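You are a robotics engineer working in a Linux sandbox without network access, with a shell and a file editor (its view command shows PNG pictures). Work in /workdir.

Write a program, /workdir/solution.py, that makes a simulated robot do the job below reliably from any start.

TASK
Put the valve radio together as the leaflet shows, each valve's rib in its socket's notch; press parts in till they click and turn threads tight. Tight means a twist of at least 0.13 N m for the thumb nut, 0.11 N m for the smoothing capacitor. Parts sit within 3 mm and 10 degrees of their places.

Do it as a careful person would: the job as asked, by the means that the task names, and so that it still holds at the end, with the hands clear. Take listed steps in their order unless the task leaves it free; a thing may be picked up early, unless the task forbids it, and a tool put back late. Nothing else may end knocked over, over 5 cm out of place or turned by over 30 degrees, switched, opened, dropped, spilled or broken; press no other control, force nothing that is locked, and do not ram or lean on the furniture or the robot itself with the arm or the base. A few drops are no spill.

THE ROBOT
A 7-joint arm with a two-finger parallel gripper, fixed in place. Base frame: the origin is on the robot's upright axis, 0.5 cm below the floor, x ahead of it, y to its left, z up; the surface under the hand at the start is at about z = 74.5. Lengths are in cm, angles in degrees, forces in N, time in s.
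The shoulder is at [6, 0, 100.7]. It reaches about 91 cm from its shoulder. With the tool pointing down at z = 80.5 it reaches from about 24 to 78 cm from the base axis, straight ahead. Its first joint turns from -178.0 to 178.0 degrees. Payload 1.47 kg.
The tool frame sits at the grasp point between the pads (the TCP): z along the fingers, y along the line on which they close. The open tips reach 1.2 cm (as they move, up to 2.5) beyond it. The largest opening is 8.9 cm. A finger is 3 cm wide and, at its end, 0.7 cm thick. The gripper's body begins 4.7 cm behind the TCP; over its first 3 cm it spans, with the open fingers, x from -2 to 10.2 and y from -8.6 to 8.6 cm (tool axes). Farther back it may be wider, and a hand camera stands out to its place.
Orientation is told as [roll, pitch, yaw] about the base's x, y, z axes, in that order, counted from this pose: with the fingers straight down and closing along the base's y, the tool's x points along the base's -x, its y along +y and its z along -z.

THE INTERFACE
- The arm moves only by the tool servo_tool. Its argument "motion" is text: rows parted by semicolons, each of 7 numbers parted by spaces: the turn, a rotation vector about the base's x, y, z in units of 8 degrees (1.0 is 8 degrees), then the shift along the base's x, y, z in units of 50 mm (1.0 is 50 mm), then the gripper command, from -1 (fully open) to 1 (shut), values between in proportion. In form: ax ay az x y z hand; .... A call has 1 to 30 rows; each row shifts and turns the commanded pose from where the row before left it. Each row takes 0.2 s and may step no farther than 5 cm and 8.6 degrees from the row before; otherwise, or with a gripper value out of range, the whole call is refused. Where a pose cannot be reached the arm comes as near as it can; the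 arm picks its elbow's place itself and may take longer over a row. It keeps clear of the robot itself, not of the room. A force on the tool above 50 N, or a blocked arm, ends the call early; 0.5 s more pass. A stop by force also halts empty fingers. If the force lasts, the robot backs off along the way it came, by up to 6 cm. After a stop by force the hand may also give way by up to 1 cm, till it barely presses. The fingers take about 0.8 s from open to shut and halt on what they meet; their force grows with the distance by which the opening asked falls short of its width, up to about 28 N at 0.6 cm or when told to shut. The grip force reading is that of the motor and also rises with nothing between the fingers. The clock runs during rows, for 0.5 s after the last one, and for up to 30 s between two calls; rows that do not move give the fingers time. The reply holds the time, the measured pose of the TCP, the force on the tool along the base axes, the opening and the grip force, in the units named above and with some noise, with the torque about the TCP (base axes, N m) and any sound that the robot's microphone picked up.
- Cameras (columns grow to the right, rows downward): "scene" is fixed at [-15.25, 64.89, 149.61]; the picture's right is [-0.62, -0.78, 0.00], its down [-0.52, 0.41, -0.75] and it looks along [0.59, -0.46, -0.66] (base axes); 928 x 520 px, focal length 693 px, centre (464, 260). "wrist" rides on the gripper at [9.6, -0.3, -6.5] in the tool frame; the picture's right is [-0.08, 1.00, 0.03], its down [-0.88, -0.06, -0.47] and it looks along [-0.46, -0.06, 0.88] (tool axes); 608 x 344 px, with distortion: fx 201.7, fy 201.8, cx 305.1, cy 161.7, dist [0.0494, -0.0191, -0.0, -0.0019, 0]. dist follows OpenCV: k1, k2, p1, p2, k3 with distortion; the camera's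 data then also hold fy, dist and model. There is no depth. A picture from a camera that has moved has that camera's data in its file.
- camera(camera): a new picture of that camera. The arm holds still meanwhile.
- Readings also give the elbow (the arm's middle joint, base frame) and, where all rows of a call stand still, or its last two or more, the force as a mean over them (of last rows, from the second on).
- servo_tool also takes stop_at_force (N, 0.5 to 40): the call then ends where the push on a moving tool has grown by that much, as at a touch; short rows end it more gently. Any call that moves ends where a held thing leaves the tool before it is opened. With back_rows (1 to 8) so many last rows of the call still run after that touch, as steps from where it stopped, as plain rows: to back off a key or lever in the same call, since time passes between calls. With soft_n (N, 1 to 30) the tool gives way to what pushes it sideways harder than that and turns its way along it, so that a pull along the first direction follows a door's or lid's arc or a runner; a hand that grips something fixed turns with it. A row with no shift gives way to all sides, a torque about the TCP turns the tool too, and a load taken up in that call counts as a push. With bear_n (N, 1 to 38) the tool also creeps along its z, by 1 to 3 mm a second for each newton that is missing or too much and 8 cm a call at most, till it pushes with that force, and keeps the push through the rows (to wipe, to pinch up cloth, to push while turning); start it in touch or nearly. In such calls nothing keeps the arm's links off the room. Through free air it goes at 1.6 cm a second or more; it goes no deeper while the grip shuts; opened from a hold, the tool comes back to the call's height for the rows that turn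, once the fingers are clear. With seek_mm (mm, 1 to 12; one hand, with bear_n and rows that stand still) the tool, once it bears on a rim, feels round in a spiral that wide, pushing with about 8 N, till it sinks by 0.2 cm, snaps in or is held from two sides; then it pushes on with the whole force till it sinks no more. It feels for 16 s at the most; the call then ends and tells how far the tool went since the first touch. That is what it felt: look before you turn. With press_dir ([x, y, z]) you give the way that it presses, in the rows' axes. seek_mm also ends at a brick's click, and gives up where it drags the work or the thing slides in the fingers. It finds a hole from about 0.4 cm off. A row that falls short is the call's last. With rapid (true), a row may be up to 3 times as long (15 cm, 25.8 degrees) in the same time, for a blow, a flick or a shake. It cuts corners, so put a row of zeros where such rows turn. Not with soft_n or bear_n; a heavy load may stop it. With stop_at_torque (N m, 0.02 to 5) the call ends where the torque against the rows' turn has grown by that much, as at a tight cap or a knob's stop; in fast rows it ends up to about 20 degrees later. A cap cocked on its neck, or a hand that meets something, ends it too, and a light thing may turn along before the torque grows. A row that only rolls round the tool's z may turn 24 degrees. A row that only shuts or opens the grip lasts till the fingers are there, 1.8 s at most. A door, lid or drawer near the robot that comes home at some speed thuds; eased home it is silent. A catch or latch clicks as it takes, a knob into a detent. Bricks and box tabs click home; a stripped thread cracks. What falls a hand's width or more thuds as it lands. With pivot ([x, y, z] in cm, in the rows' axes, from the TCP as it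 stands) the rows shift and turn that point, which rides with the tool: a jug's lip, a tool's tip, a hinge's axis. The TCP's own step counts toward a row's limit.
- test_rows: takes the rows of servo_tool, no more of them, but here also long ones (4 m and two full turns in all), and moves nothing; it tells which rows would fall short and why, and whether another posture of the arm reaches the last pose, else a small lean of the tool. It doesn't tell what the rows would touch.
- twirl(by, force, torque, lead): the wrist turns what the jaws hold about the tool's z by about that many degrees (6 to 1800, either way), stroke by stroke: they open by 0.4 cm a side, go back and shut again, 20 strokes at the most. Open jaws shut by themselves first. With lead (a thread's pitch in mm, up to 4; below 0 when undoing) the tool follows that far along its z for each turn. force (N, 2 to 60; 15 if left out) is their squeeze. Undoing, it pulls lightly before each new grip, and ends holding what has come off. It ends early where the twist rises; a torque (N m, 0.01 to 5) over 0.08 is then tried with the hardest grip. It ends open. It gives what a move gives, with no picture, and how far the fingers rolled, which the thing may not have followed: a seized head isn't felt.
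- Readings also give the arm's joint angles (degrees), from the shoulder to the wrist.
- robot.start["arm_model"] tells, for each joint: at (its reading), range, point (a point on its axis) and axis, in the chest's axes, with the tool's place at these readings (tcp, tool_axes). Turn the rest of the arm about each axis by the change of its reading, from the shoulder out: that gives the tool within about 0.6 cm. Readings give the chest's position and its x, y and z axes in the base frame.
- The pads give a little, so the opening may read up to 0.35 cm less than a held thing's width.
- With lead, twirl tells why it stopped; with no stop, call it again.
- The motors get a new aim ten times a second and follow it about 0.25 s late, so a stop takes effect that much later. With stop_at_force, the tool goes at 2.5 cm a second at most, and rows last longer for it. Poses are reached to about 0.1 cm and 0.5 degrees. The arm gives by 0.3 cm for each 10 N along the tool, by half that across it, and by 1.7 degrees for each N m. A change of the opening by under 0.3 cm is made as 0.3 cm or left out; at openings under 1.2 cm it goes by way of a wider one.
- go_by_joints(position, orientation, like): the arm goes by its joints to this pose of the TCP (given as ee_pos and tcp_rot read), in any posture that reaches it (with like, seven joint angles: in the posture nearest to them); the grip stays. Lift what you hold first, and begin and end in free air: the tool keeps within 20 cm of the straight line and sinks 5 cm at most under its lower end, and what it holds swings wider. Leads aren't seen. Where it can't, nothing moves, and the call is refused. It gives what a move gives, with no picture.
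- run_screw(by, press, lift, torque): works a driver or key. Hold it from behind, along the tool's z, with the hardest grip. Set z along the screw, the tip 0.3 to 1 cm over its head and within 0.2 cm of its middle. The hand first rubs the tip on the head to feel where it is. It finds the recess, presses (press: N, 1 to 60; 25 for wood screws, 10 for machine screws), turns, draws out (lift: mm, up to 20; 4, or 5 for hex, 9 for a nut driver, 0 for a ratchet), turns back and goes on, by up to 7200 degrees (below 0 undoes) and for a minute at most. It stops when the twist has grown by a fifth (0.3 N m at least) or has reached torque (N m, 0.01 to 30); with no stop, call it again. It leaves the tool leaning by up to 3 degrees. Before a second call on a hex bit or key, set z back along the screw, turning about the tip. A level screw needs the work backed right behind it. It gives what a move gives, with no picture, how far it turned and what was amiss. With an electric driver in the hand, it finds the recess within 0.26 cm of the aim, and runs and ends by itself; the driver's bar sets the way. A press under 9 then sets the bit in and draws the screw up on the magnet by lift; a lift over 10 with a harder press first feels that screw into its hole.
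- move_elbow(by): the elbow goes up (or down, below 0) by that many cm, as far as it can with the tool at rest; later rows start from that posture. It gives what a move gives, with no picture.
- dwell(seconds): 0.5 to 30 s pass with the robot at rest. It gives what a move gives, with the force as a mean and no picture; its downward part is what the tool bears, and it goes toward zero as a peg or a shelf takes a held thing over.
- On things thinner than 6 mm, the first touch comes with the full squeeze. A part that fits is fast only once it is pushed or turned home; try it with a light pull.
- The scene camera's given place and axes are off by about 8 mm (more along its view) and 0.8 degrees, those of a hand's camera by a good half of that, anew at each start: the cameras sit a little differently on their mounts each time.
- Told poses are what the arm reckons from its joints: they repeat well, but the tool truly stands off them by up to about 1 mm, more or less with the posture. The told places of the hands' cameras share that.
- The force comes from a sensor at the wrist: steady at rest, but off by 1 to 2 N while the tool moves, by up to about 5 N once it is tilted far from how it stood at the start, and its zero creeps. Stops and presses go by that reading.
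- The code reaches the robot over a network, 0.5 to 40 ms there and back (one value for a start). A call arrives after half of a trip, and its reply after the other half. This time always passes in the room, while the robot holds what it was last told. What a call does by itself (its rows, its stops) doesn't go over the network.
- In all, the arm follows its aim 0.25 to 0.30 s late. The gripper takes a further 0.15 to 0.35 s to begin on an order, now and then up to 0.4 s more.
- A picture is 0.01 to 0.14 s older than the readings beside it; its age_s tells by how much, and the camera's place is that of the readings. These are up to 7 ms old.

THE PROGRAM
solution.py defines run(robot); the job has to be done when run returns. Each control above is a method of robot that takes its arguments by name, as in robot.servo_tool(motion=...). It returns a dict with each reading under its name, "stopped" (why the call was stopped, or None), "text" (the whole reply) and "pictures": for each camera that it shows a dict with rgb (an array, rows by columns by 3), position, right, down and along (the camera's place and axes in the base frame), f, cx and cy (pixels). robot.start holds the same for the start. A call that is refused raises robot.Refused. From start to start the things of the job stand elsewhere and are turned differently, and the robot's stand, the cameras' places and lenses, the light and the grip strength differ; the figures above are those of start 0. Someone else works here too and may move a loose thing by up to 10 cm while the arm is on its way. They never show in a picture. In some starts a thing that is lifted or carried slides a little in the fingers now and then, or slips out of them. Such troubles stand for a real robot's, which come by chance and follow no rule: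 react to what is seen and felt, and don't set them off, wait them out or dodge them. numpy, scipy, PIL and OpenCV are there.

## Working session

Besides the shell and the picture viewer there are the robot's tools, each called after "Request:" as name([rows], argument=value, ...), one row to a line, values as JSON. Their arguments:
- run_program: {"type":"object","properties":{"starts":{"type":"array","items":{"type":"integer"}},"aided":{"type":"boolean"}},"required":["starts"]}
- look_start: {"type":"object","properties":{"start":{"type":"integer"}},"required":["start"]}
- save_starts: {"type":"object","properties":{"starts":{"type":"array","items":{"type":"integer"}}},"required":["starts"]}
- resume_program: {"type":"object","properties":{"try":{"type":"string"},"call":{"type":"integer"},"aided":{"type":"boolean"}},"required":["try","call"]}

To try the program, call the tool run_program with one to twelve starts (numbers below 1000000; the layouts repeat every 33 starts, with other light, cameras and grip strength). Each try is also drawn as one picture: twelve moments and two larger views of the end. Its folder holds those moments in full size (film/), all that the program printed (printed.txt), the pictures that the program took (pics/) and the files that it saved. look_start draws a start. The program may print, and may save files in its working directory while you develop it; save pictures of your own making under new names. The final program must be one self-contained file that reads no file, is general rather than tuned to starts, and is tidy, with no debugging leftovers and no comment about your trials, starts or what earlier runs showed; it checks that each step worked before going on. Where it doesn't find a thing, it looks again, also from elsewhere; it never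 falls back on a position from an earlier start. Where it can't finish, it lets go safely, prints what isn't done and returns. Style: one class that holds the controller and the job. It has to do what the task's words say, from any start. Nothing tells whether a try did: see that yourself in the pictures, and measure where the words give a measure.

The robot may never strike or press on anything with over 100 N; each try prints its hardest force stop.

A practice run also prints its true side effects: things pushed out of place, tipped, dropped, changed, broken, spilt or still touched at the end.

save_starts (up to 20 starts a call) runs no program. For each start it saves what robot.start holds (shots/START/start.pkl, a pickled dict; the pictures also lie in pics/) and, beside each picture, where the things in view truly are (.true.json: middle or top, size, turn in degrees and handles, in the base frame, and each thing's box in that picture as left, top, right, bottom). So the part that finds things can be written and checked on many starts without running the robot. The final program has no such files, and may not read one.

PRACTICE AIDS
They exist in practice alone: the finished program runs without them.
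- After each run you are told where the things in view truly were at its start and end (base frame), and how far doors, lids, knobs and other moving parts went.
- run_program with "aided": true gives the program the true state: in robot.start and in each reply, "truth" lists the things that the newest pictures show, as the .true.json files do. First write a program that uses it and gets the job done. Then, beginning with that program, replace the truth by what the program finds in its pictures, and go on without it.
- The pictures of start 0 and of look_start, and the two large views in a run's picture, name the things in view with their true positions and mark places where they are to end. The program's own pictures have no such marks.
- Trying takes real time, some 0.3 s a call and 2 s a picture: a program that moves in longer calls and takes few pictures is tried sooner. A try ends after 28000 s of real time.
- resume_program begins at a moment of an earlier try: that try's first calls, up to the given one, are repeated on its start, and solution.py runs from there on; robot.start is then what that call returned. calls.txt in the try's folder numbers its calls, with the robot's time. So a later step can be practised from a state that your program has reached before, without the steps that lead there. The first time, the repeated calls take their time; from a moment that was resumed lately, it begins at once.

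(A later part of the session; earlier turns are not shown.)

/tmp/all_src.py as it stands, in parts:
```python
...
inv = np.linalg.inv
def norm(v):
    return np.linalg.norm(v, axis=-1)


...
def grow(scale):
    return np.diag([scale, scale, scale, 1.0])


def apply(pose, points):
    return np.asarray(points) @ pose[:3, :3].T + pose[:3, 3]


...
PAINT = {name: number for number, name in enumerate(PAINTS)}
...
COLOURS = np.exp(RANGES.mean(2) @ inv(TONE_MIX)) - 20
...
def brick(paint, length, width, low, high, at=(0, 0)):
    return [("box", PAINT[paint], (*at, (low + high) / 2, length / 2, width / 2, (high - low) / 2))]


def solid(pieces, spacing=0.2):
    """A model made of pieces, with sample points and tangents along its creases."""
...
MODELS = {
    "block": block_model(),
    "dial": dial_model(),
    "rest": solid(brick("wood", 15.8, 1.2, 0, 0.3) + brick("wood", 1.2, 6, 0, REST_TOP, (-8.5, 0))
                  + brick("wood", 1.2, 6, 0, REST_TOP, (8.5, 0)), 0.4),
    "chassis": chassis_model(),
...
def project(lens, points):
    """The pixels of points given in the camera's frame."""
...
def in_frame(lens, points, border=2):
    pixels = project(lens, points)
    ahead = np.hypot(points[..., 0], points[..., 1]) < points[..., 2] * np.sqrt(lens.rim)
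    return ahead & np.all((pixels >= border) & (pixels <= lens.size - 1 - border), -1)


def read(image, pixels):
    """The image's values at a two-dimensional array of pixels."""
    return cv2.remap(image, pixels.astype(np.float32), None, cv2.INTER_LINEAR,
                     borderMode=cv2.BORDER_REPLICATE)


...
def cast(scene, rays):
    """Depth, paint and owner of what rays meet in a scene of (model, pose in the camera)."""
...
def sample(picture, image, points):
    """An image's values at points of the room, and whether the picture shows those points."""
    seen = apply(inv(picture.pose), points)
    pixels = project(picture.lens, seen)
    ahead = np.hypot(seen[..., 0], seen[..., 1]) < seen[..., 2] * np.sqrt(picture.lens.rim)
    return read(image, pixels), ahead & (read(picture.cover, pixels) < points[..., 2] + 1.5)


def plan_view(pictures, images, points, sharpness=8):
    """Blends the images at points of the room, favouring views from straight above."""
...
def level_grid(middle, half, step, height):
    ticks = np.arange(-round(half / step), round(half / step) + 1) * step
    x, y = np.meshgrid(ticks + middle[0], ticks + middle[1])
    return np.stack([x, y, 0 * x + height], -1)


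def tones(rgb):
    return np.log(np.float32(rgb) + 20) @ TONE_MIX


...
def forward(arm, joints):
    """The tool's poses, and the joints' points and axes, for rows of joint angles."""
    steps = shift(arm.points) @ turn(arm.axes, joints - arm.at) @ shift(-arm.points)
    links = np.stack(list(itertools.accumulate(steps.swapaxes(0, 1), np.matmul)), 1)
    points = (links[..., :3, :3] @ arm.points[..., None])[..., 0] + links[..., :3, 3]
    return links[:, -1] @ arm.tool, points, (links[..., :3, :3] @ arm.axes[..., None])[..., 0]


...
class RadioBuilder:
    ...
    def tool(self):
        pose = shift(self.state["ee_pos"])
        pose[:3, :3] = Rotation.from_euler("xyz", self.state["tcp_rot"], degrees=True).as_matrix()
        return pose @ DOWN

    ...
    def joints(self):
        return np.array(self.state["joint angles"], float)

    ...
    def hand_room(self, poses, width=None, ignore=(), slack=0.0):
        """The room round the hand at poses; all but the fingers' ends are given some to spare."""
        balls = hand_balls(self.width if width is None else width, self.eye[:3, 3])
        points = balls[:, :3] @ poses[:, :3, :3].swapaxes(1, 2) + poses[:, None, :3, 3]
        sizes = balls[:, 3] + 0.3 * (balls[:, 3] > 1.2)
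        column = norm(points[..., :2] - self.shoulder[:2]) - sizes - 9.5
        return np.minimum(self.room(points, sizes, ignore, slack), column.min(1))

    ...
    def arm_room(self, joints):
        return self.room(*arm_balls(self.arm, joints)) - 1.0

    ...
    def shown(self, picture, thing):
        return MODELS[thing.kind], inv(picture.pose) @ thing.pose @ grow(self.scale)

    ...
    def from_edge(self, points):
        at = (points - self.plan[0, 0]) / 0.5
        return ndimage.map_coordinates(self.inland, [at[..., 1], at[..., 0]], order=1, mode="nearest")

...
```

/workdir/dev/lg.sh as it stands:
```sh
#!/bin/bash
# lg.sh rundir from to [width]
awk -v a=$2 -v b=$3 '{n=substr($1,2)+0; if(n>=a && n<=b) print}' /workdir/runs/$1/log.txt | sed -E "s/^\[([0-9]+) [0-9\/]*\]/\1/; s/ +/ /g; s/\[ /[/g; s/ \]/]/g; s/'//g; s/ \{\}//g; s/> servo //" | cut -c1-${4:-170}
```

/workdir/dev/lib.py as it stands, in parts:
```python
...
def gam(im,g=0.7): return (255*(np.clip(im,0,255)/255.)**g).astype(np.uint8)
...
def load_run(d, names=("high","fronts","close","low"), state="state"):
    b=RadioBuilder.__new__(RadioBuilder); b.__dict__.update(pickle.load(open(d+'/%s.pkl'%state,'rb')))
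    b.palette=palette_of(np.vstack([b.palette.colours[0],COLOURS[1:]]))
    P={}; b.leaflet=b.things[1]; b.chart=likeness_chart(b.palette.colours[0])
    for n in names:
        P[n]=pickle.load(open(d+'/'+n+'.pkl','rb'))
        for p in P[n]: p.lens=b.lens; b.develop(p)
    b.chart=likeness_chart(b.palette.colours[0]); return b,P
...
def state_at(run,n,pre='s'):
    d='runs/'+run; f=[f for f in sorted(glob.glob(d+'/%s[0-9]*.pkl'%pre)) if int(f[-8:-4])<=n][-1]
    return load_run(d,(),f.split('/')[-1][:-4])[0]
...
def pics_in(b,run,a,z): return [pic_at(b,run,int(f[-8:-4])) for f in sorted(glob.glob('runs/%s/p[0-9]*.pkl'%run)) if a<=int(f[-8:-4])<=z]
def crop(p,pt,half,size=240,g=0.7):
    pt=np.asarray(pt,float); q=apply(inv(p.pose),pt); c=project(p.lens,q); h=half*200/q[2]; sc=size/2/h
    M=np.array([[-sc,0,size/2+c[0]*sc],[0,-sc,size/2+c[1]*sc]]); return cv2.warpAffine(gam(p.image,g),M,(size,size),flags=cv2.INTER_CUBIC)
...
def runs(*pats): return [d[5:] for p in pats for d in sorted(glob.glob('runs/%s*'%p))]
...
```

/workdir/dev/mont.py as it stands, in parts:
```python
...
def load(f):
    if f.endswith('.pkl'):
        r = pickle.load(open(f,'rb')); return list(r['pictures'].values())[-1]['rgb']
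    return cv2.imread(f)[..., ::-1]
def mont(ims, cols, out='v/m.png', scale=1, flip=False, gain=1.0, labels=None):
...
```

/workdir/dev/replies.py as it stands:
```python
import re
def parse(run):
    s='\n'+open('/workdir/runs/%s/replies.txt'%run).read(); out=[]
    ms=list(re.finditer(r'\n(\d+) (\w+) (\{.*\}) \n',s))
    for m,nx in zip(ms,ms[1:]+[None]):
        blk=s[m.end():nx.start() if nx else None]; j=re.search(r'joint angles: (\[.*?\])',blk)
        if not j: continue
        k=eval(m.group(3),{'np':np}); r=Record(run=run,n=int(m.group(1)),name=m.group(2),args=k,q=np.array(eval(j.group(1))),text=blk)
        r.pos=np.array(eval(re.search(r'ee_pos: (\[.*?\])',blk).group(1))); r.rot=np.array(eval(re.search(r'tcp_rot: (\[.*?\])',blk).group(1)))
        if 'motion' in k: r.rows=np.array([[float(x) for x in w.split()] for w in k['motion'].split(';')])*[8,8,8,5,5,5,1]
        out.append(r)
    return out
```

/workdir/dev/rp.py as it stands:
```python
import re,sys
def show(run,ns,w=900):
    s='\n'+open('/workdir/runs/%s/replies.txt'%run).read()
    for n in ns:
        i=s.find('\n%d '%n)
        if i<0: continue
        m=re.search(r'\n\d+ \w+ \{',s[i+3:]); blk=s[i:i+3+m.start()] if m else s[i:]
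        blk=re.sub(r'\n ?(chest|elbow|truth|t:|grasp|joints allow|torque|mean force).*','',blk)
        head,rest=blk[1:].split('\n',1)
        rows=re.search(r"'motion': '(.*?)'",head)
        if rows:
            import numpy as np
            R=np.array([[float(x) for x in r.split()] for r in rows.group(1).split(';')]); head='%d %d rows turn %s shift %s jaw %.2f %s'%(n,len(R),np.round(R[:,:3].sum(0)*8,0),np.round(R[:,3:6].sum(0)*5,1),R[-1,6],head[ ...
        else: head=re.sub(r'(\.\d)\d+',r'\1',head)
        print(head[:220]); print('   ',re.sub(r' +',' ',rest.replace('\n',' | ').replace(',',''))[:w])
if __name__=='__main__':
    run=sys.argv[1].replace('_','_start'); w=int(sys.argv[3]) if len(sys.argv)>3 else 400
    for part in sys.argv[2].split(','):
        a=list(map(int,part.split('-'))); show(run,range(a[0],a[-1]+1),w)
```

```bash
cd /workdir && dev/lg.sh 020_start69 33 190 110 | grep "stock\|look\|TIGHT" | head -50; python3 dev/rp.py 020_69 101-107 230; cat > /tmp/a.py <<'E'
exec(open('/workdir/dev/lib.py').read())
for n in (107,2056,2072,3152,3186):
    b=state_at('020_start69',n,'t'); print(n,[t.kind for t in b.things][:4],b.unknown_height,apply(inv(b.things[1].pose),b.tool[:3,3]),b.hand_room(b.tool[None]),b.arm_room(b.joints[None]),b.bound_for[:3,3],apply(inv(b.things[1].pose),b.bound_for[:3,3]))
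print(b.gain,b.palette.colours[0],b.scale,b.table)
E
python3 /tmp/a.py
```

```text
78 stock block 0.85 [48.79 -7.37 74.84] 0.0
78 stock dial 0.61 [50.26 -18. 75.19] 0.0
78 stock nut 0.86 [28.36 2. 74.43] 0.0
78 stock knob 0.89 [23.01 33.52 74.76] 0.0
78 stock nut 0.91 [33.39 -16.5 74.42] 0.0
78 stock knob 0.86 [20.27 37.73 74.77] 0.0
78 stock gold 0.74 [22.43 46.41 75.39] 90.15
78 stock capacitor 0.77 [54.47 8.38 75.12] 89.39
78 stock plug 0.74 [54.88 16.91 75.07] 94.15
78 stock can 0.67 [39.29 40.62 75.34] 89.0
78 stock red 0.72 [30.92 51.55 75.14] 87.45
78 stock grey 0.67 [26.96 58.32 75.05] 88.51
78 stock grey 0.58 [43.82 52.67 75.05] 87.75
78 stock can 0.52 [20.97 17.04 75.34] 89.91
86 look shield [(0.12, 0.2, 0)] [48.9 60.73 76.89] 
94 look fuse [(0.11, 0.18, 90)] [82.43 -51.93 74.27] 
103 look clear [(0.36, 0.48, 82)] [18.7 61.21 75.35] 
103 stock clear 0.48 [18.7 61.21 75.35] 82.1
103 TIGHT WAY 0.95
163 look shield [(0.22, 0.1, 89)] [88.54 -19.59 75.59] 
169 look shield [(0.19, 0.15, 91)] [85.12 -20.14 75.58] 
175 look shield [(0.26, 0.19, 95)] [92.65 -17.99 75.57] 
182 look shield [(0.29, 0.25, 81)] [89.79 -12.24 75.79] 
188 look shield [(0.25, 0.22, 173)] [81.49 -19.22 76.92] 
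101 go_by_joints {'position': [13.6, 61.8, 88.6], 'orientation': [13.9, 0.3, -81.5], 'like': [87.3, 31.5, -0.2, 88.4, -15.9, 57.9, -2.9]} 
    ee_pos: [13.72 61.87 88.69] | tcp_rot: [13.9 0.4 -81.5] | force: [-0.2 0.1 0.0] | opening: 8.88 | joint angles: [85.2 31.6 2.6 88.3 -17.6 58.2 -2.0]
102 1 rows turn [0. 0. 0.] shift [0. 0. 0.] jaw -1.00 } 
    ee_pos: [13.74 61.88 88.71] | tcp_rot: [13.9 0.4 -81.7] | force: [0.0 0.2 0.0] | opening: 8.88 | joint angles: [85.2 31.6 2.5 88.3 -17.6 58.2 -1.9]
104 go_by_joints {'position': [13.6, 61.8, 112.9], 'orientation': [19.1, 21.8, -80.6], 'like': [85.2, 9.6, 2.5, 88.3, -17.6, 58.2, -1.9]} 
    ee_pos: [13.72 61.87 112.9] | tcp_rot: [19.2 21.8 -80.7] | force: [-0.2 -0.1 -0.1] | opening: 8.88 | joint angles: [83.0 9.7 5.0 88.3 -18.3 58.3 -1.4]
105 go_by_joints {'position': [56.5, 53.3, 107.9], 'orientation': [16.0, 30.5, -93.3], 'like': [43.6, 28.0, 1.7, 74.2, 8.6, 44.4, -41.6]} 
    ee_pos: [56.58 53.3 107.94] | tcp_rot: [15.9 30.6 -93.4] | force: [-0.5 -0.2 0.0] | opening: 8.88 | joint angles: [43.9 28.2 1.4 74.1 8.9 44.6 -41.8]
106 go_by_joints {'position': [88.2, 7.4, 102.4], 'orientation': [33.7, 38.9, -107.3], 'like': [2.0, 46.5, 0.9, 60.2, 34.8, 30.6, -81.3]} 
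    ee_pos: [88.12 7.46 102.8] | tcp_rot: [33.6 39.3 -107.2] | force: [-2.8 0.8 3.7] | opening: 8.88 | joint angles: [2.1 46.3 0.7 60.2 35.8 31.3 -82.0]
107 go_by_joints {'position': [87.2, 7.3, 88.1], 'orientation': [22.2, 35.0, -114.3], 'like': [2.0, 56.5, 0.9, 60.2, 34.8, 30.6, -81.3]} 
    ee_pos: [88.27 7.62 99.31] | tcp_rot: [29.6 38.5 -109.9] | force: [-3.6 -1.4 3.6] | opening: 8.88 | joint angles: [2.0 49.5 0.9 58.8 34.4 32.4 -80.1] | stops so far: 1 the hardest at 80 N | stopped: the force on the tool passed it
107 ['chassis', 'leaflet', 'block', 'dial'] 9.0 [ 25.42  35.65 -10.71] [1.19] [7.04] [87.28  7.4  88.15] [ 25.45  25.47 -15.42]
2056 ['chassis', 'leaflet', 'block', 'dial'] 0.0 [ 25.68  31.61 -12.67] [1.82] [4.13] [87.28  7.4  88.15] [ 25.45  25.47 -15.42]
2072 ['chassis', 'leaflet', 'block', 'dial'] 0.0 [ 29.79  35.46 -13.15] [6.78] [10.53] [89.15  3.92 82.01] [ 29.22  20.75 -19.51]
3152 ['chassis', 'leaflet', 'grey', 'fuse'] 0.0 [ 51.91  14.55 -12.52] [3.14] [12.31] [83.93 -6.07 79.37] [ 38.05  14.96 -14.76]
3186 ['chassis', 'leaflet', 'grey', 'fuse'] 0.0 [ 41.61  27.1  -11.07] [7.25] [9.95] [85.31 -8.58 79.91] [ 40.77  15.87 -15.25]
[1.37 0.91 0.75] [196.57 191.88 176.27] 0.9438481879590632 73.7942263902108
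```

```bash
cd /workdir && cat > /tmp/a.py <<'E'
exec(open('/workdir/dev/lib.py').read())
run='020_start69'; b=state_at(run,107,'t'); P=pics_in(b,run,80,86); at=np.array([48.8,60.8,77])
ims=[crop(p,at,6,300,1) for p in P]
for p in P:
    for d in ([0,0,3.1],[1.3,0,3.1],[5,5,-3]):
        print(sample(p,np.float32(p.rgb),(at+d)[None,None])[0],tones(sample(p,p.image,(at+d)[None,None])[0]))
for s in (36,69): ims.append(cv2.resize(pickle.load(open(sorted(glob.glob('runs/0*_start%d/p00*.pkl'%s))[14],'rb'))['rgb'],(530,300)))
cv2.imwrite('v/m.png',np.hstack(ims)[...,::-1])
for run in runs('016','017','019','020'):
    S=pickle.load(open('runs/%s/state.pkl'%run,'rb')); print(run[-2:],S['gain'],end=' ')
E
rm -f v/m.png; python3 /tmp/a.py
```

```text
[[[12.75 21.91 21.72]]] [[[ 3.63 -0.06  0.06]]]
[[[115.19 168.09 197.19]]] [[[5.15 0.03 0.04]]]
[[[134.59 198.34 215.59]]] [[[5.27 0.02 0.11]]]
[[[ 8.84 19.88 19.62]]] [[[ 3.55 -0.17  0.01]]]
[[[189.98 254.65 255.  ]]] [[[5.51 0.11 0.23]]]
[[[140.59 206.94 231.52]]] [[[5.32 0.02 0.08]]]
33 [0.81 0.85 0.86] 34 [1.09 1.14 1.35] 35 [0.89 0.92 1.03] 36 [0.91 0.92 1.09] 37 [0.97 1.   1.15] 38 [0.78 0.79 0.84] 39 [1.18 1.24 1.44] 40 [1.02 1.14 1.4 ] 41 [1.08 1.03 1.15] 42 [0.97 1.   1.1 ] 43 [1.25 1.38 1.56] 44 [0.86 0.9  1.04] 45 [0.94 0.87 0.93] 46 [0.87 0.91 1.07] 47 [0.96 0.98 1.18] 48 [0.84 0.85 0.97] 49 [1.02 0.95 1.15] 50 [0.8  0.86 0.94] 51 [1.09 1.12 1.31] 52 [1.09 1.09 1.27] 53 [1.02 1.14 1.26] 54 [1.13 1.02 1.12] 55 [0.98 0.92 1.1 ] 56 [0.96 0.92 1.12] 57 [1.37 1.65 1.86] 58 [0.89 0.91 1.01] 59 [0.84 0.9  1.03] 60 [0.87 0.87 1.04] 61 [1.02 1.04 1.09] 62 [1.11 1.03 1.15] 63 [1.07 1.09 1.13] 64 [0.99 1.06 1.16] 65 [1.18 1.18 1.33] 66 [0.95 0.98 0.96] 67 [0.99 0.99 1.22] 68 [1.11 1.19 1.52] 69 [1.37 0.91 0.75] 70 [1.26 1.36 1.55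] 
```

View /workdir/v/m.png

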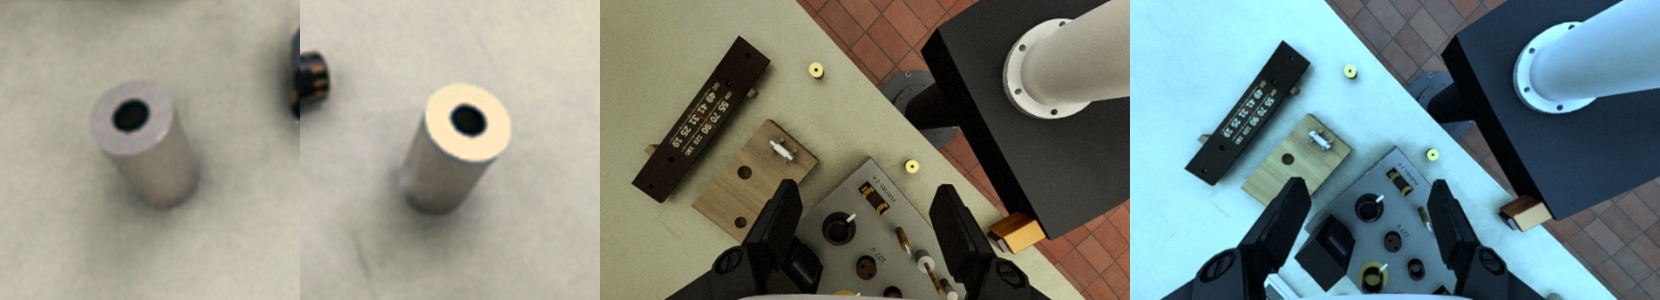

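```bash
cd /workdir && cat > /tmp/a.py <<'E'
exec(open('/workdir/dev/lib.py').read())
D={}
for run in runs('016','017','019','020'):
    b,P=load_run('runs/'+run,('close',)); P=P['close']
    for p in P: p.image=np.float32(p.rgb)
    cs=collections.defaultdict(list)
    for p in P:
        rays=b.lens.rays.reshape(-1,3); d,paint,own=cast([b.shown(p,b.chassis),(p.hand,inv(b.eye))],rays)
        paint=np.where(own==0,paint,0).reshape(b.lens.rays.shape[:2]); im=p.image[2::4,2::4]
        for k in('deck','black','brown','red','gold','brass','steel'):
            m=ndimage.binary_erosion(paint==PAINT[k]) if k in('deck','black') else paint==PAINT[k]
            cs[k].append(im[m])
    D[run[-2:]]={k:np.median(np.concatenate(v),0) for k,v in cs.items()}
pickle.dump(D,open('/tmp/cols.pkl','wb'))
for k in (0,6,12,20,30):
    print(k,end=' ')
    for paint in('black','brown','red','gold','brass'):
        T=np.array([tones((d[paint]+k)*(COLOURS[PAINT['deck']]+k)/(d['deck']+k)-k) for d in D.values()])
        print(paint,T.mean(0),T.std(0)*10,end=' ')
    print(); print('    69',[tones((D['69'][q]+k)*(COLOURS[PAINT['deck']]+k)/(D['69']['deck']+k)-k) for q in('black','brown','red','gold','brass')])
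E
python3 /tmp/a.py | sed 's/  */ /g; s/array//g; s/, dtype=float32//g'
```

```text
0 black [3.73 0.05 0.07] [0.66 0.31 0.4 ] brown [3.8 0.24 0.23] [0.77 0.47 0.59] red [4.05 0.94 0.57] [0.73 1.46 1.9 ] gold [4.53 0.19 0.67] [0.49 0.38 1.19] brass [4.23 0.19 0.54] [1.2 0.49 1.28] 
 69 [([ 3.79, -0.08, -0.04]), ([3.82, 0.09, 0.06]), ([4.05, 0.78, 0.41]), ([4.53, 0.15, 0.5 ]), ([4.29, 0.09, 0.33])]
6 black [3.73 0.05 0.06] [0.6 0.22 0.34] brown [3.8 0.24 0.21] [0.74 0.39 0.53] red [4.05 0.94 0.56] [0.68 1.35 1.88] gold [4.53 0.2 0.66] [0.47 0.37 1.14] brass [4.23 0.19 0.53] [1.2 0.46 1.22] 
 69 [([ 3.79, -0.03, 0.01]), ([3.82, 0.14, 0.1 ]), ([4.04, 0.8 , 0.43]), ([4.53, 0.15, 0.51]), ([4.29, 0.1 , 0.35])]
12 black [3.73 0.05 0.05] [0.58 0.17 0.32] brown [3.8 0.24 0.2 ] [0.75 0.34 0.51] red [4.05 0.95 0.55] [0.66 1.26 1.87] gold [4.54 0.2 0.66] [0.47 0.36 1.11] brass [4.23 0.19 0.52] [1.2 0.44 1.19] 
 69 [([3.79, 0.01, 0.04]), ([3.82, 0.17, 0.14]), ([4.03, 0.81, 0.46]), ([4.52, 0.16, 0.53]), ([4.29, 0.12, 0.37])]
20 black [3.73 0.05 0.03] [0.61 0.18 0.35] brown [3.8 0.24 0.19] [0.79 0.32 0.51] red [4.05 0.95 0.54] [0.67 1.17 1.86] gold [4.54 0.2 0.65] [0.46 0.34 1.08] brass [4.24 0.19 0.52] [1.21 0.42 1.16] 
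 69 [([3.79, 0.06, 0.09]), ([3.81, 0.21, 0.18]), ([4.02, 0.83, 0.49]), ([4.52, 0.16, 0.54]), ([4.28, 0.13, 0.39])]
30 black [3.73 0.05 0.02] [0.69 0.25 0.42] brown [3.8 0.24 0.18] [0.88 0.33 0.55] red [4.05 0.95 0.53] [0.7 1.09 1.88] gold [4.54 0.2 0.64] [0.46 0.33 1.06] brass [4.24 0.19 0.51] [1.23 0.41 1.14] 
 69 [([3.79, 0.11, 0.14]), ([3.81, 0.26, 0.23]), ([4. , 0.85, 0.53]), ([4.51, 0.17, 0.56]), ([4.28, 0.15, 0.42])]
```

```bash
cd /workdir && cat dev/det.py; cat > /tmp/a.py <<'E'
exec(open('/workdir/dev/lib.py').read())
ims=[];L=[]
for run in runs('016','017','019','020')[::2]+['020_start69']:
    b,P=load_run('runs/'+run,('high','low','fronts')); pics=P['high']+P['low']+P['fronts']
    g=level_grid((0,0),80,0.64,0); g[...,1]=15-g[...,1]; g=g[35:-35]; G=apply(b.chassis.pose,g)
    im=gam(plan_view(pics,[p.image for p in pics],G,16)[0],1.0).copy(); e=b.from_edge(G); im[np.abs(e)<0.4]=(255,0,255)
    r=norm((G-b.shoulder)[...,:2]); im[np.abs(r-90)<0.3]=(0,0,255); im[np.abs(g[...,1]-40)<0.3]=(0,255,0)
    ims.append(im); L.append(run[-2:])
mont(ims,5,labels=L)
E
rm -f v/m.png; python3 /tmp/a.py
```

```text
import os; os.environ['OMP_NUM_THREADS']=os.environ['OPENBLAS_NUM_THREADS']='1'
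exec(open('/workdir/dev/lib.py').read()); cv2.setNumThreads(1)
D=survey_dirs(); log=lambda *a:None
def one(s):
    b,P=load_run(D[s]); T=truth_of(s); t0=time.time(); b.unknown_height=0; b.things=b.things[:2]
    b.balance(P['high']+P['close']); [b.develop(p) for p in P['low']]; b.map_table(P['low']+P['high']); looks=[]
    err=lambda c:min([norm(b.middle(c)-t['centre']) for t in T if t['kind']==c.kind] or [-1])
    def cl(g):
        ok=err(g)<2.5 and (g.kind!='fuse' or g.pose[2,3]>b.table+1.5); looks.append((g.kind,round(g.grade,2),'' if ok else 'FALSE')); return g if ok else None
    b.close_look=cl
    b.take_stock(P['low'],b.chassis.pose[:3,3],64)
    print(s,'missing',b.missing(),'bad',[(c.kind,round(err(c),1),round(c.grade,2)) for c in b.things[2:] if err(c)>0.3],'looks',' '.join('%s%s%s'%l for l in looks),'%.0f'%(time.time()-t0),flush=True)
np.set_printoptions(legacy='1.25')
from multiprocessing import Pool
with Pool(2) as p: R=p.map(one,list(map(int,sys.argv[1:])) or list(D),1)
```

View /workdir/v/m.png

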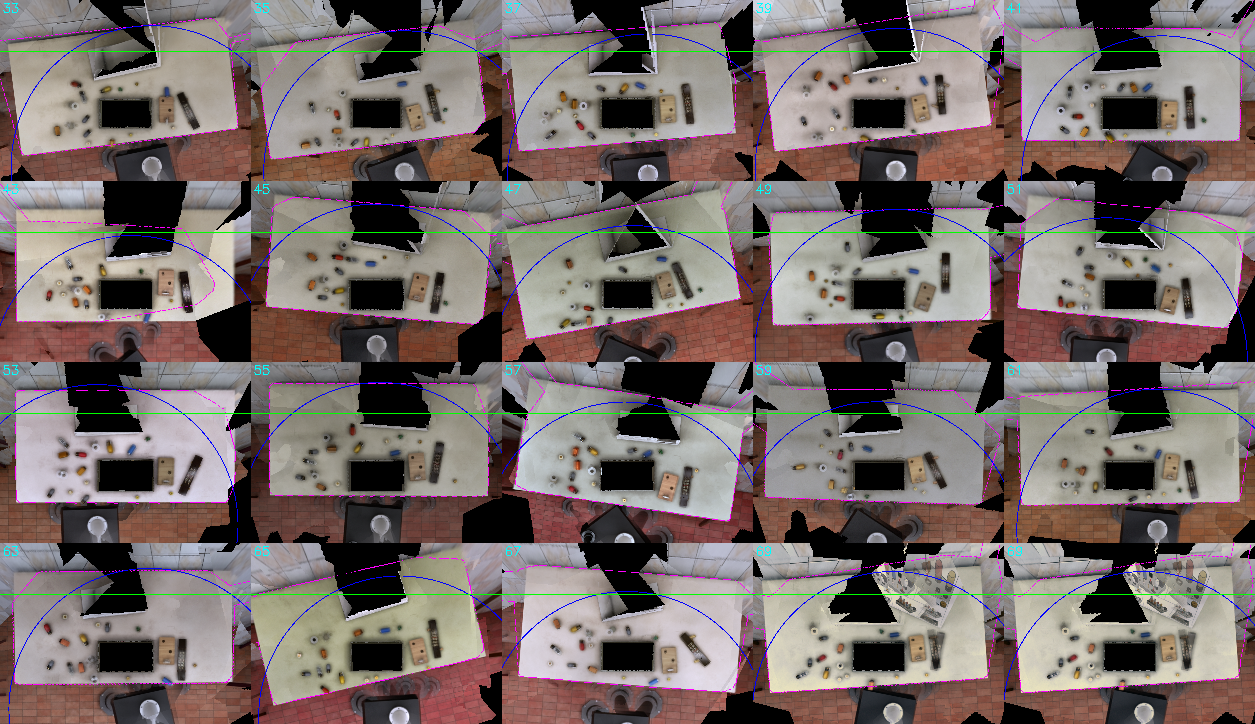

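```bash
cd /workdir && cat > /tmp/a.py <<'E'
exec(open('/workdir/dev/lib.py').read())
ims=[];L=[]
for run in ['020_start69','016_start36','020_start70']:
    b,P=load_run('runs/'+run,('fronts','high'))
    for p in P['fronts']:
        im=gam(p.image).copy(); pts=apply(inv(p.pose)@b.leaflet.pose@grow(b.scale),MODELS['leaflet'].points)
        for u in project(p.lens,pts[in_frame(p.lens,pts)]): cv2.circle(im,tuple(u.astype(int)),2,(255,0,255),-1)
        ims.append(im); L.append(run[-2:])
mont(ims,3,scale=0.7,labels=L)
E
rm -f v/m.png; python3 /tmp/a.py
```

```text
(no output)
```

View /workdir/v/m.png

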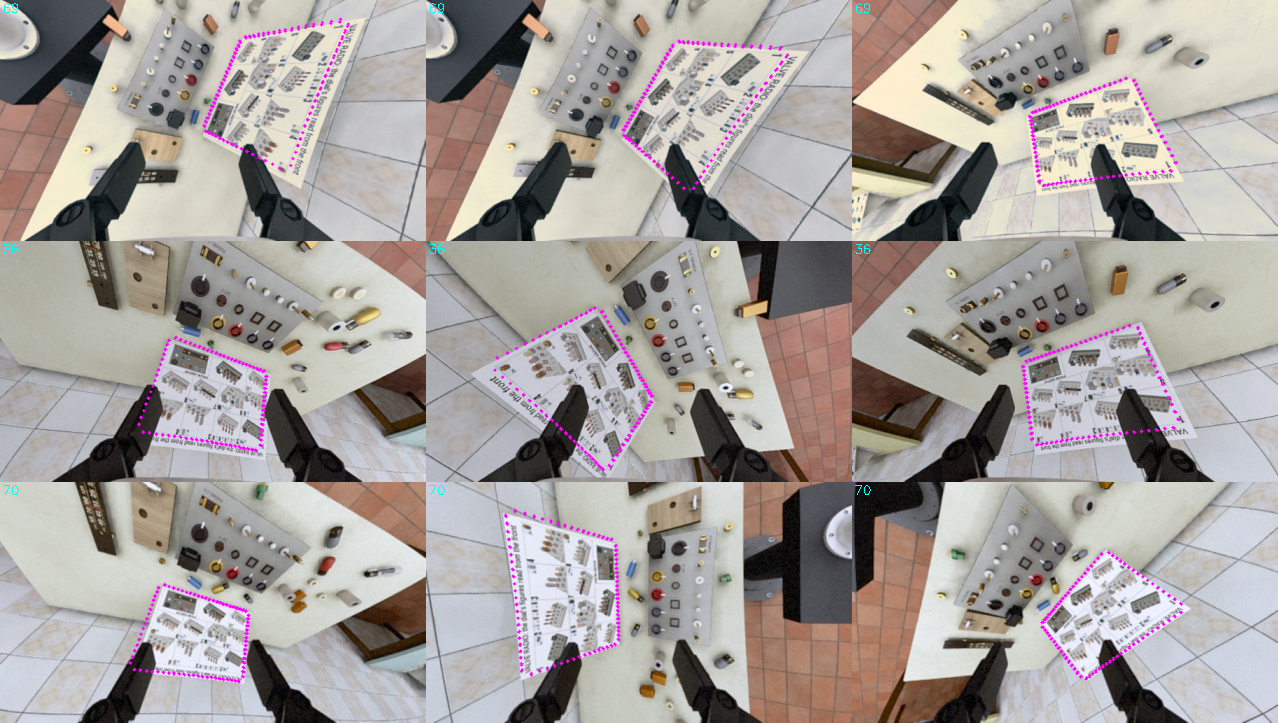

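```bash
cd /workdir && cat > /tmp/a.py <<'E'
exec(open('/workdir/dev/lib.py').read())
ims=[];L=[]
run='020_start69'; b=state_at(run,107,'t')
for p in pics_in(b,run,18,80):
    im=gam(p.image).copy(); pts=apply(inv(p.pose)@b.leaflet.pose@grow(b.scale),MODELS['leaflet'].points)
    for u in project(p.lens,pts[in_frame(p.lens,pts)]): cv2.circle(im,tuple(u.astype(int)),3,(255,0,255),-1)
    ims.append(im); L.append(str(p.n))
mont(ims,5,scale=0.42,labels=L)
E
rm -f v/m.png; python3 /tmp/a.py; ls runs/020_start69 | grep -v "^[pfst][0-9]"; ls runs/020_start69/film
```

```text
calls.txt
close.pkl
film
film.png
fronts.pkl
high.pkl
log.txt
low.pkl
pics
printed.txt
replies.txt
solution.py
state.pkl
truth.txt
00_0s.png
01_76s.png
02_209s.png
03_528s.png
04_898s.png
05_1237s.png
06_1696s.png
07_2320s.png
08_3002s.png
09_3690s.png
10_4311s.png
11_5021s.png
```

View /workdir/v/m.png

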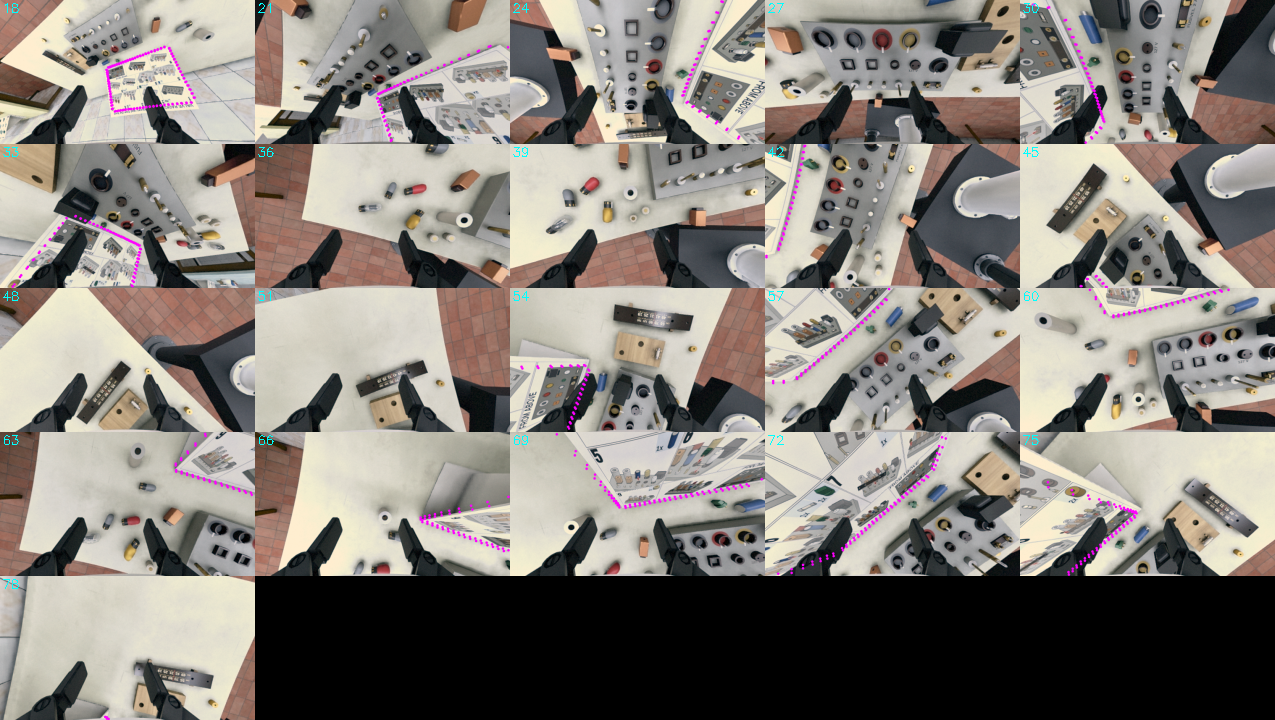

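```bash
cd /workdir && cat > /tmp/a.py <<'E'
exec(open('/workdir/dev/lib.py').read())
ims=[];L=[]
for run in runs('016','017','019','020')[:36]:
    b,P=load_run('runs/'+run,('fronts','high')); pics=P['fronts']+P['high']
    u,v=np.meshgrid(np.arange(-32,32,0.3),np.arange(44,-2,-0.3)); G=apply(b.leaflet.pose,np.stack([u,v,0*u],-1)); acc=[]
    for p in pics:
        val,sh=sample(p,p.image,G); acc.append(np.where(sh[...,None],val,np.nan))
    im=gam(np.nan_to_num(np.nanmean(acc,0)),1.3).copy()
    for x in(-25,25): im[np.abs(u-x)<0.16]=(255,0,0)
    for y in(30,35): im[np.abs(v-y)<0.16]=(255,0,0)
    ims.append(im); L.append(run[-2:]+' %.2f'%b.scale)
mont(ims,6,labels=L)
E
rm -f v/m.png; python3 /tmp/a.py 2>/dev/null
```

```text
(no output)
```

View /workdir/v/m.png

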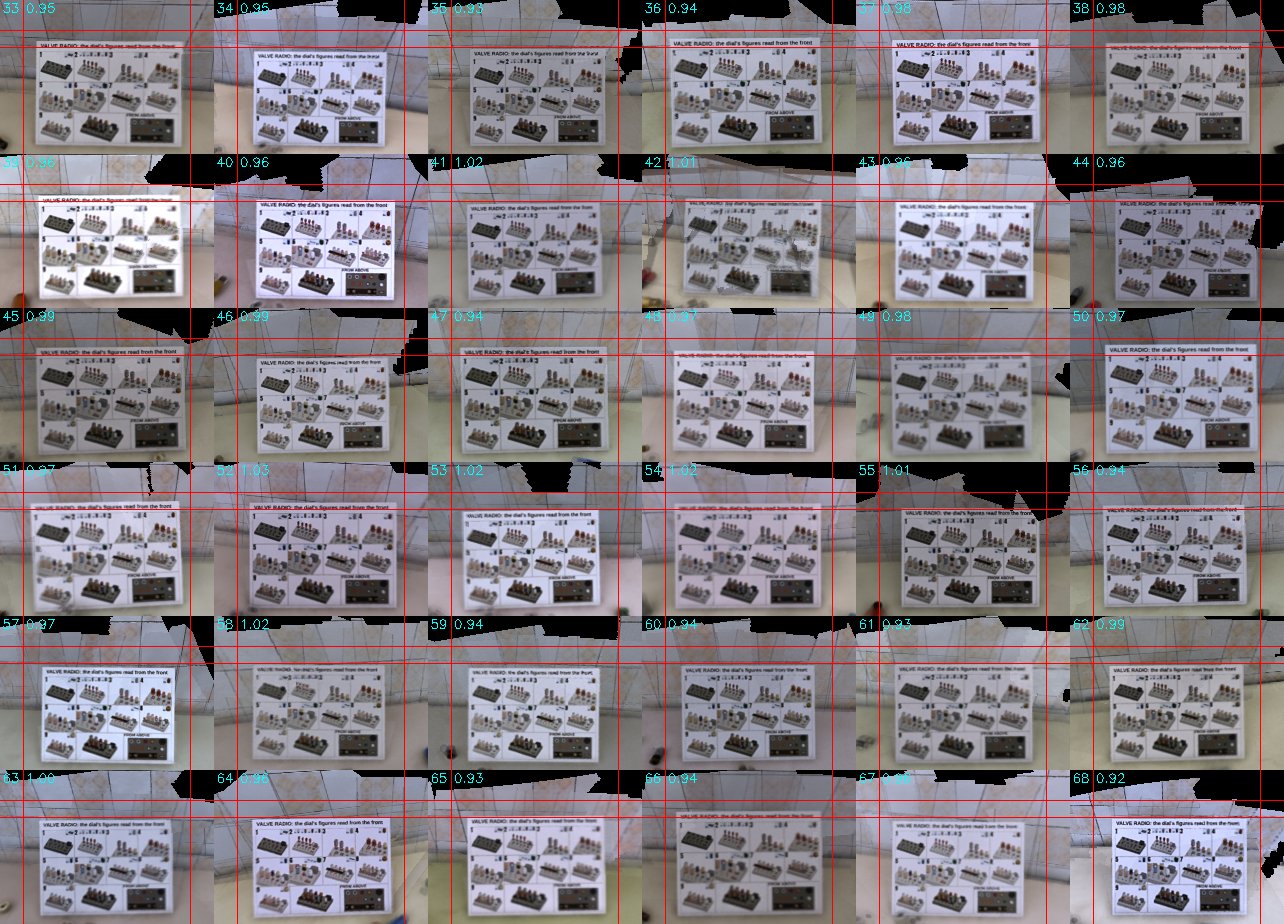

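```bash
cd /workdir && cat > /tmp/a.py <<'E'
exec(open('/workdir/dev/lib.py').read()); exec(open('/workdir/dev/replies.py').read())
run='020_start69'; b=state_at(run,107,'t'); b.unknown_height=0; b.things=b.things[:2]
MODELS['leaflet']=solid(brick("white", 45/b.scale, 32.7/b.scale, -0.5, 0.1, (-1, 16.35/b.scale)), 2)
R=[r for r in parse(run) if r.n<=107]
for a,c in zip(R,R[1:]):
    q=np.linspace(a.q,c.q,30); h=b.hand_room(forward(b.arm,q)[0]).min(); m=b.arm_room(q).min()+1
    if min(h,m)<1.5: print(c.n,c.name,c.pos,'hand %.1f arm %.1f'%(h,m))
ims=[];L=[]
for p in pics_in(b,run,78,135):
    im=gam(p.image).copy(); pts=apply(inv(p.pose)@b.leaflet.pose@grow(b.scale),MODELS['leaflet'].points)
    for u in project(p.lens,pts[in_frame(p.lens,pts)]): cv2.circle(im,tuple(u.astype(int)),3,(255,0,255),-1)
    ims.append(im); L.append(str(p.n))
mont(ims[:10],5,scale=0.42,labels=L)
E
rm -f v/m.png; python3 /tmp/a.py
```

```text
80 go_by_joints [ 44.44  60.48 102.18] hand 1.4 arm 14.8
88 go_by_joints [ 81.5   12.34 104.87] hand 0.1 arm 12.3
89 go_by_joints [ 72.08 -42.74  90.02] hand -0.0 arm 11.1
106 go_by_joints [ 88.12   7.46 102.8 ] hand 0.4 arm 7.9
107 go_by_joints [88.27  7.62 99.31] hand -0.6 arm 6.5
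```

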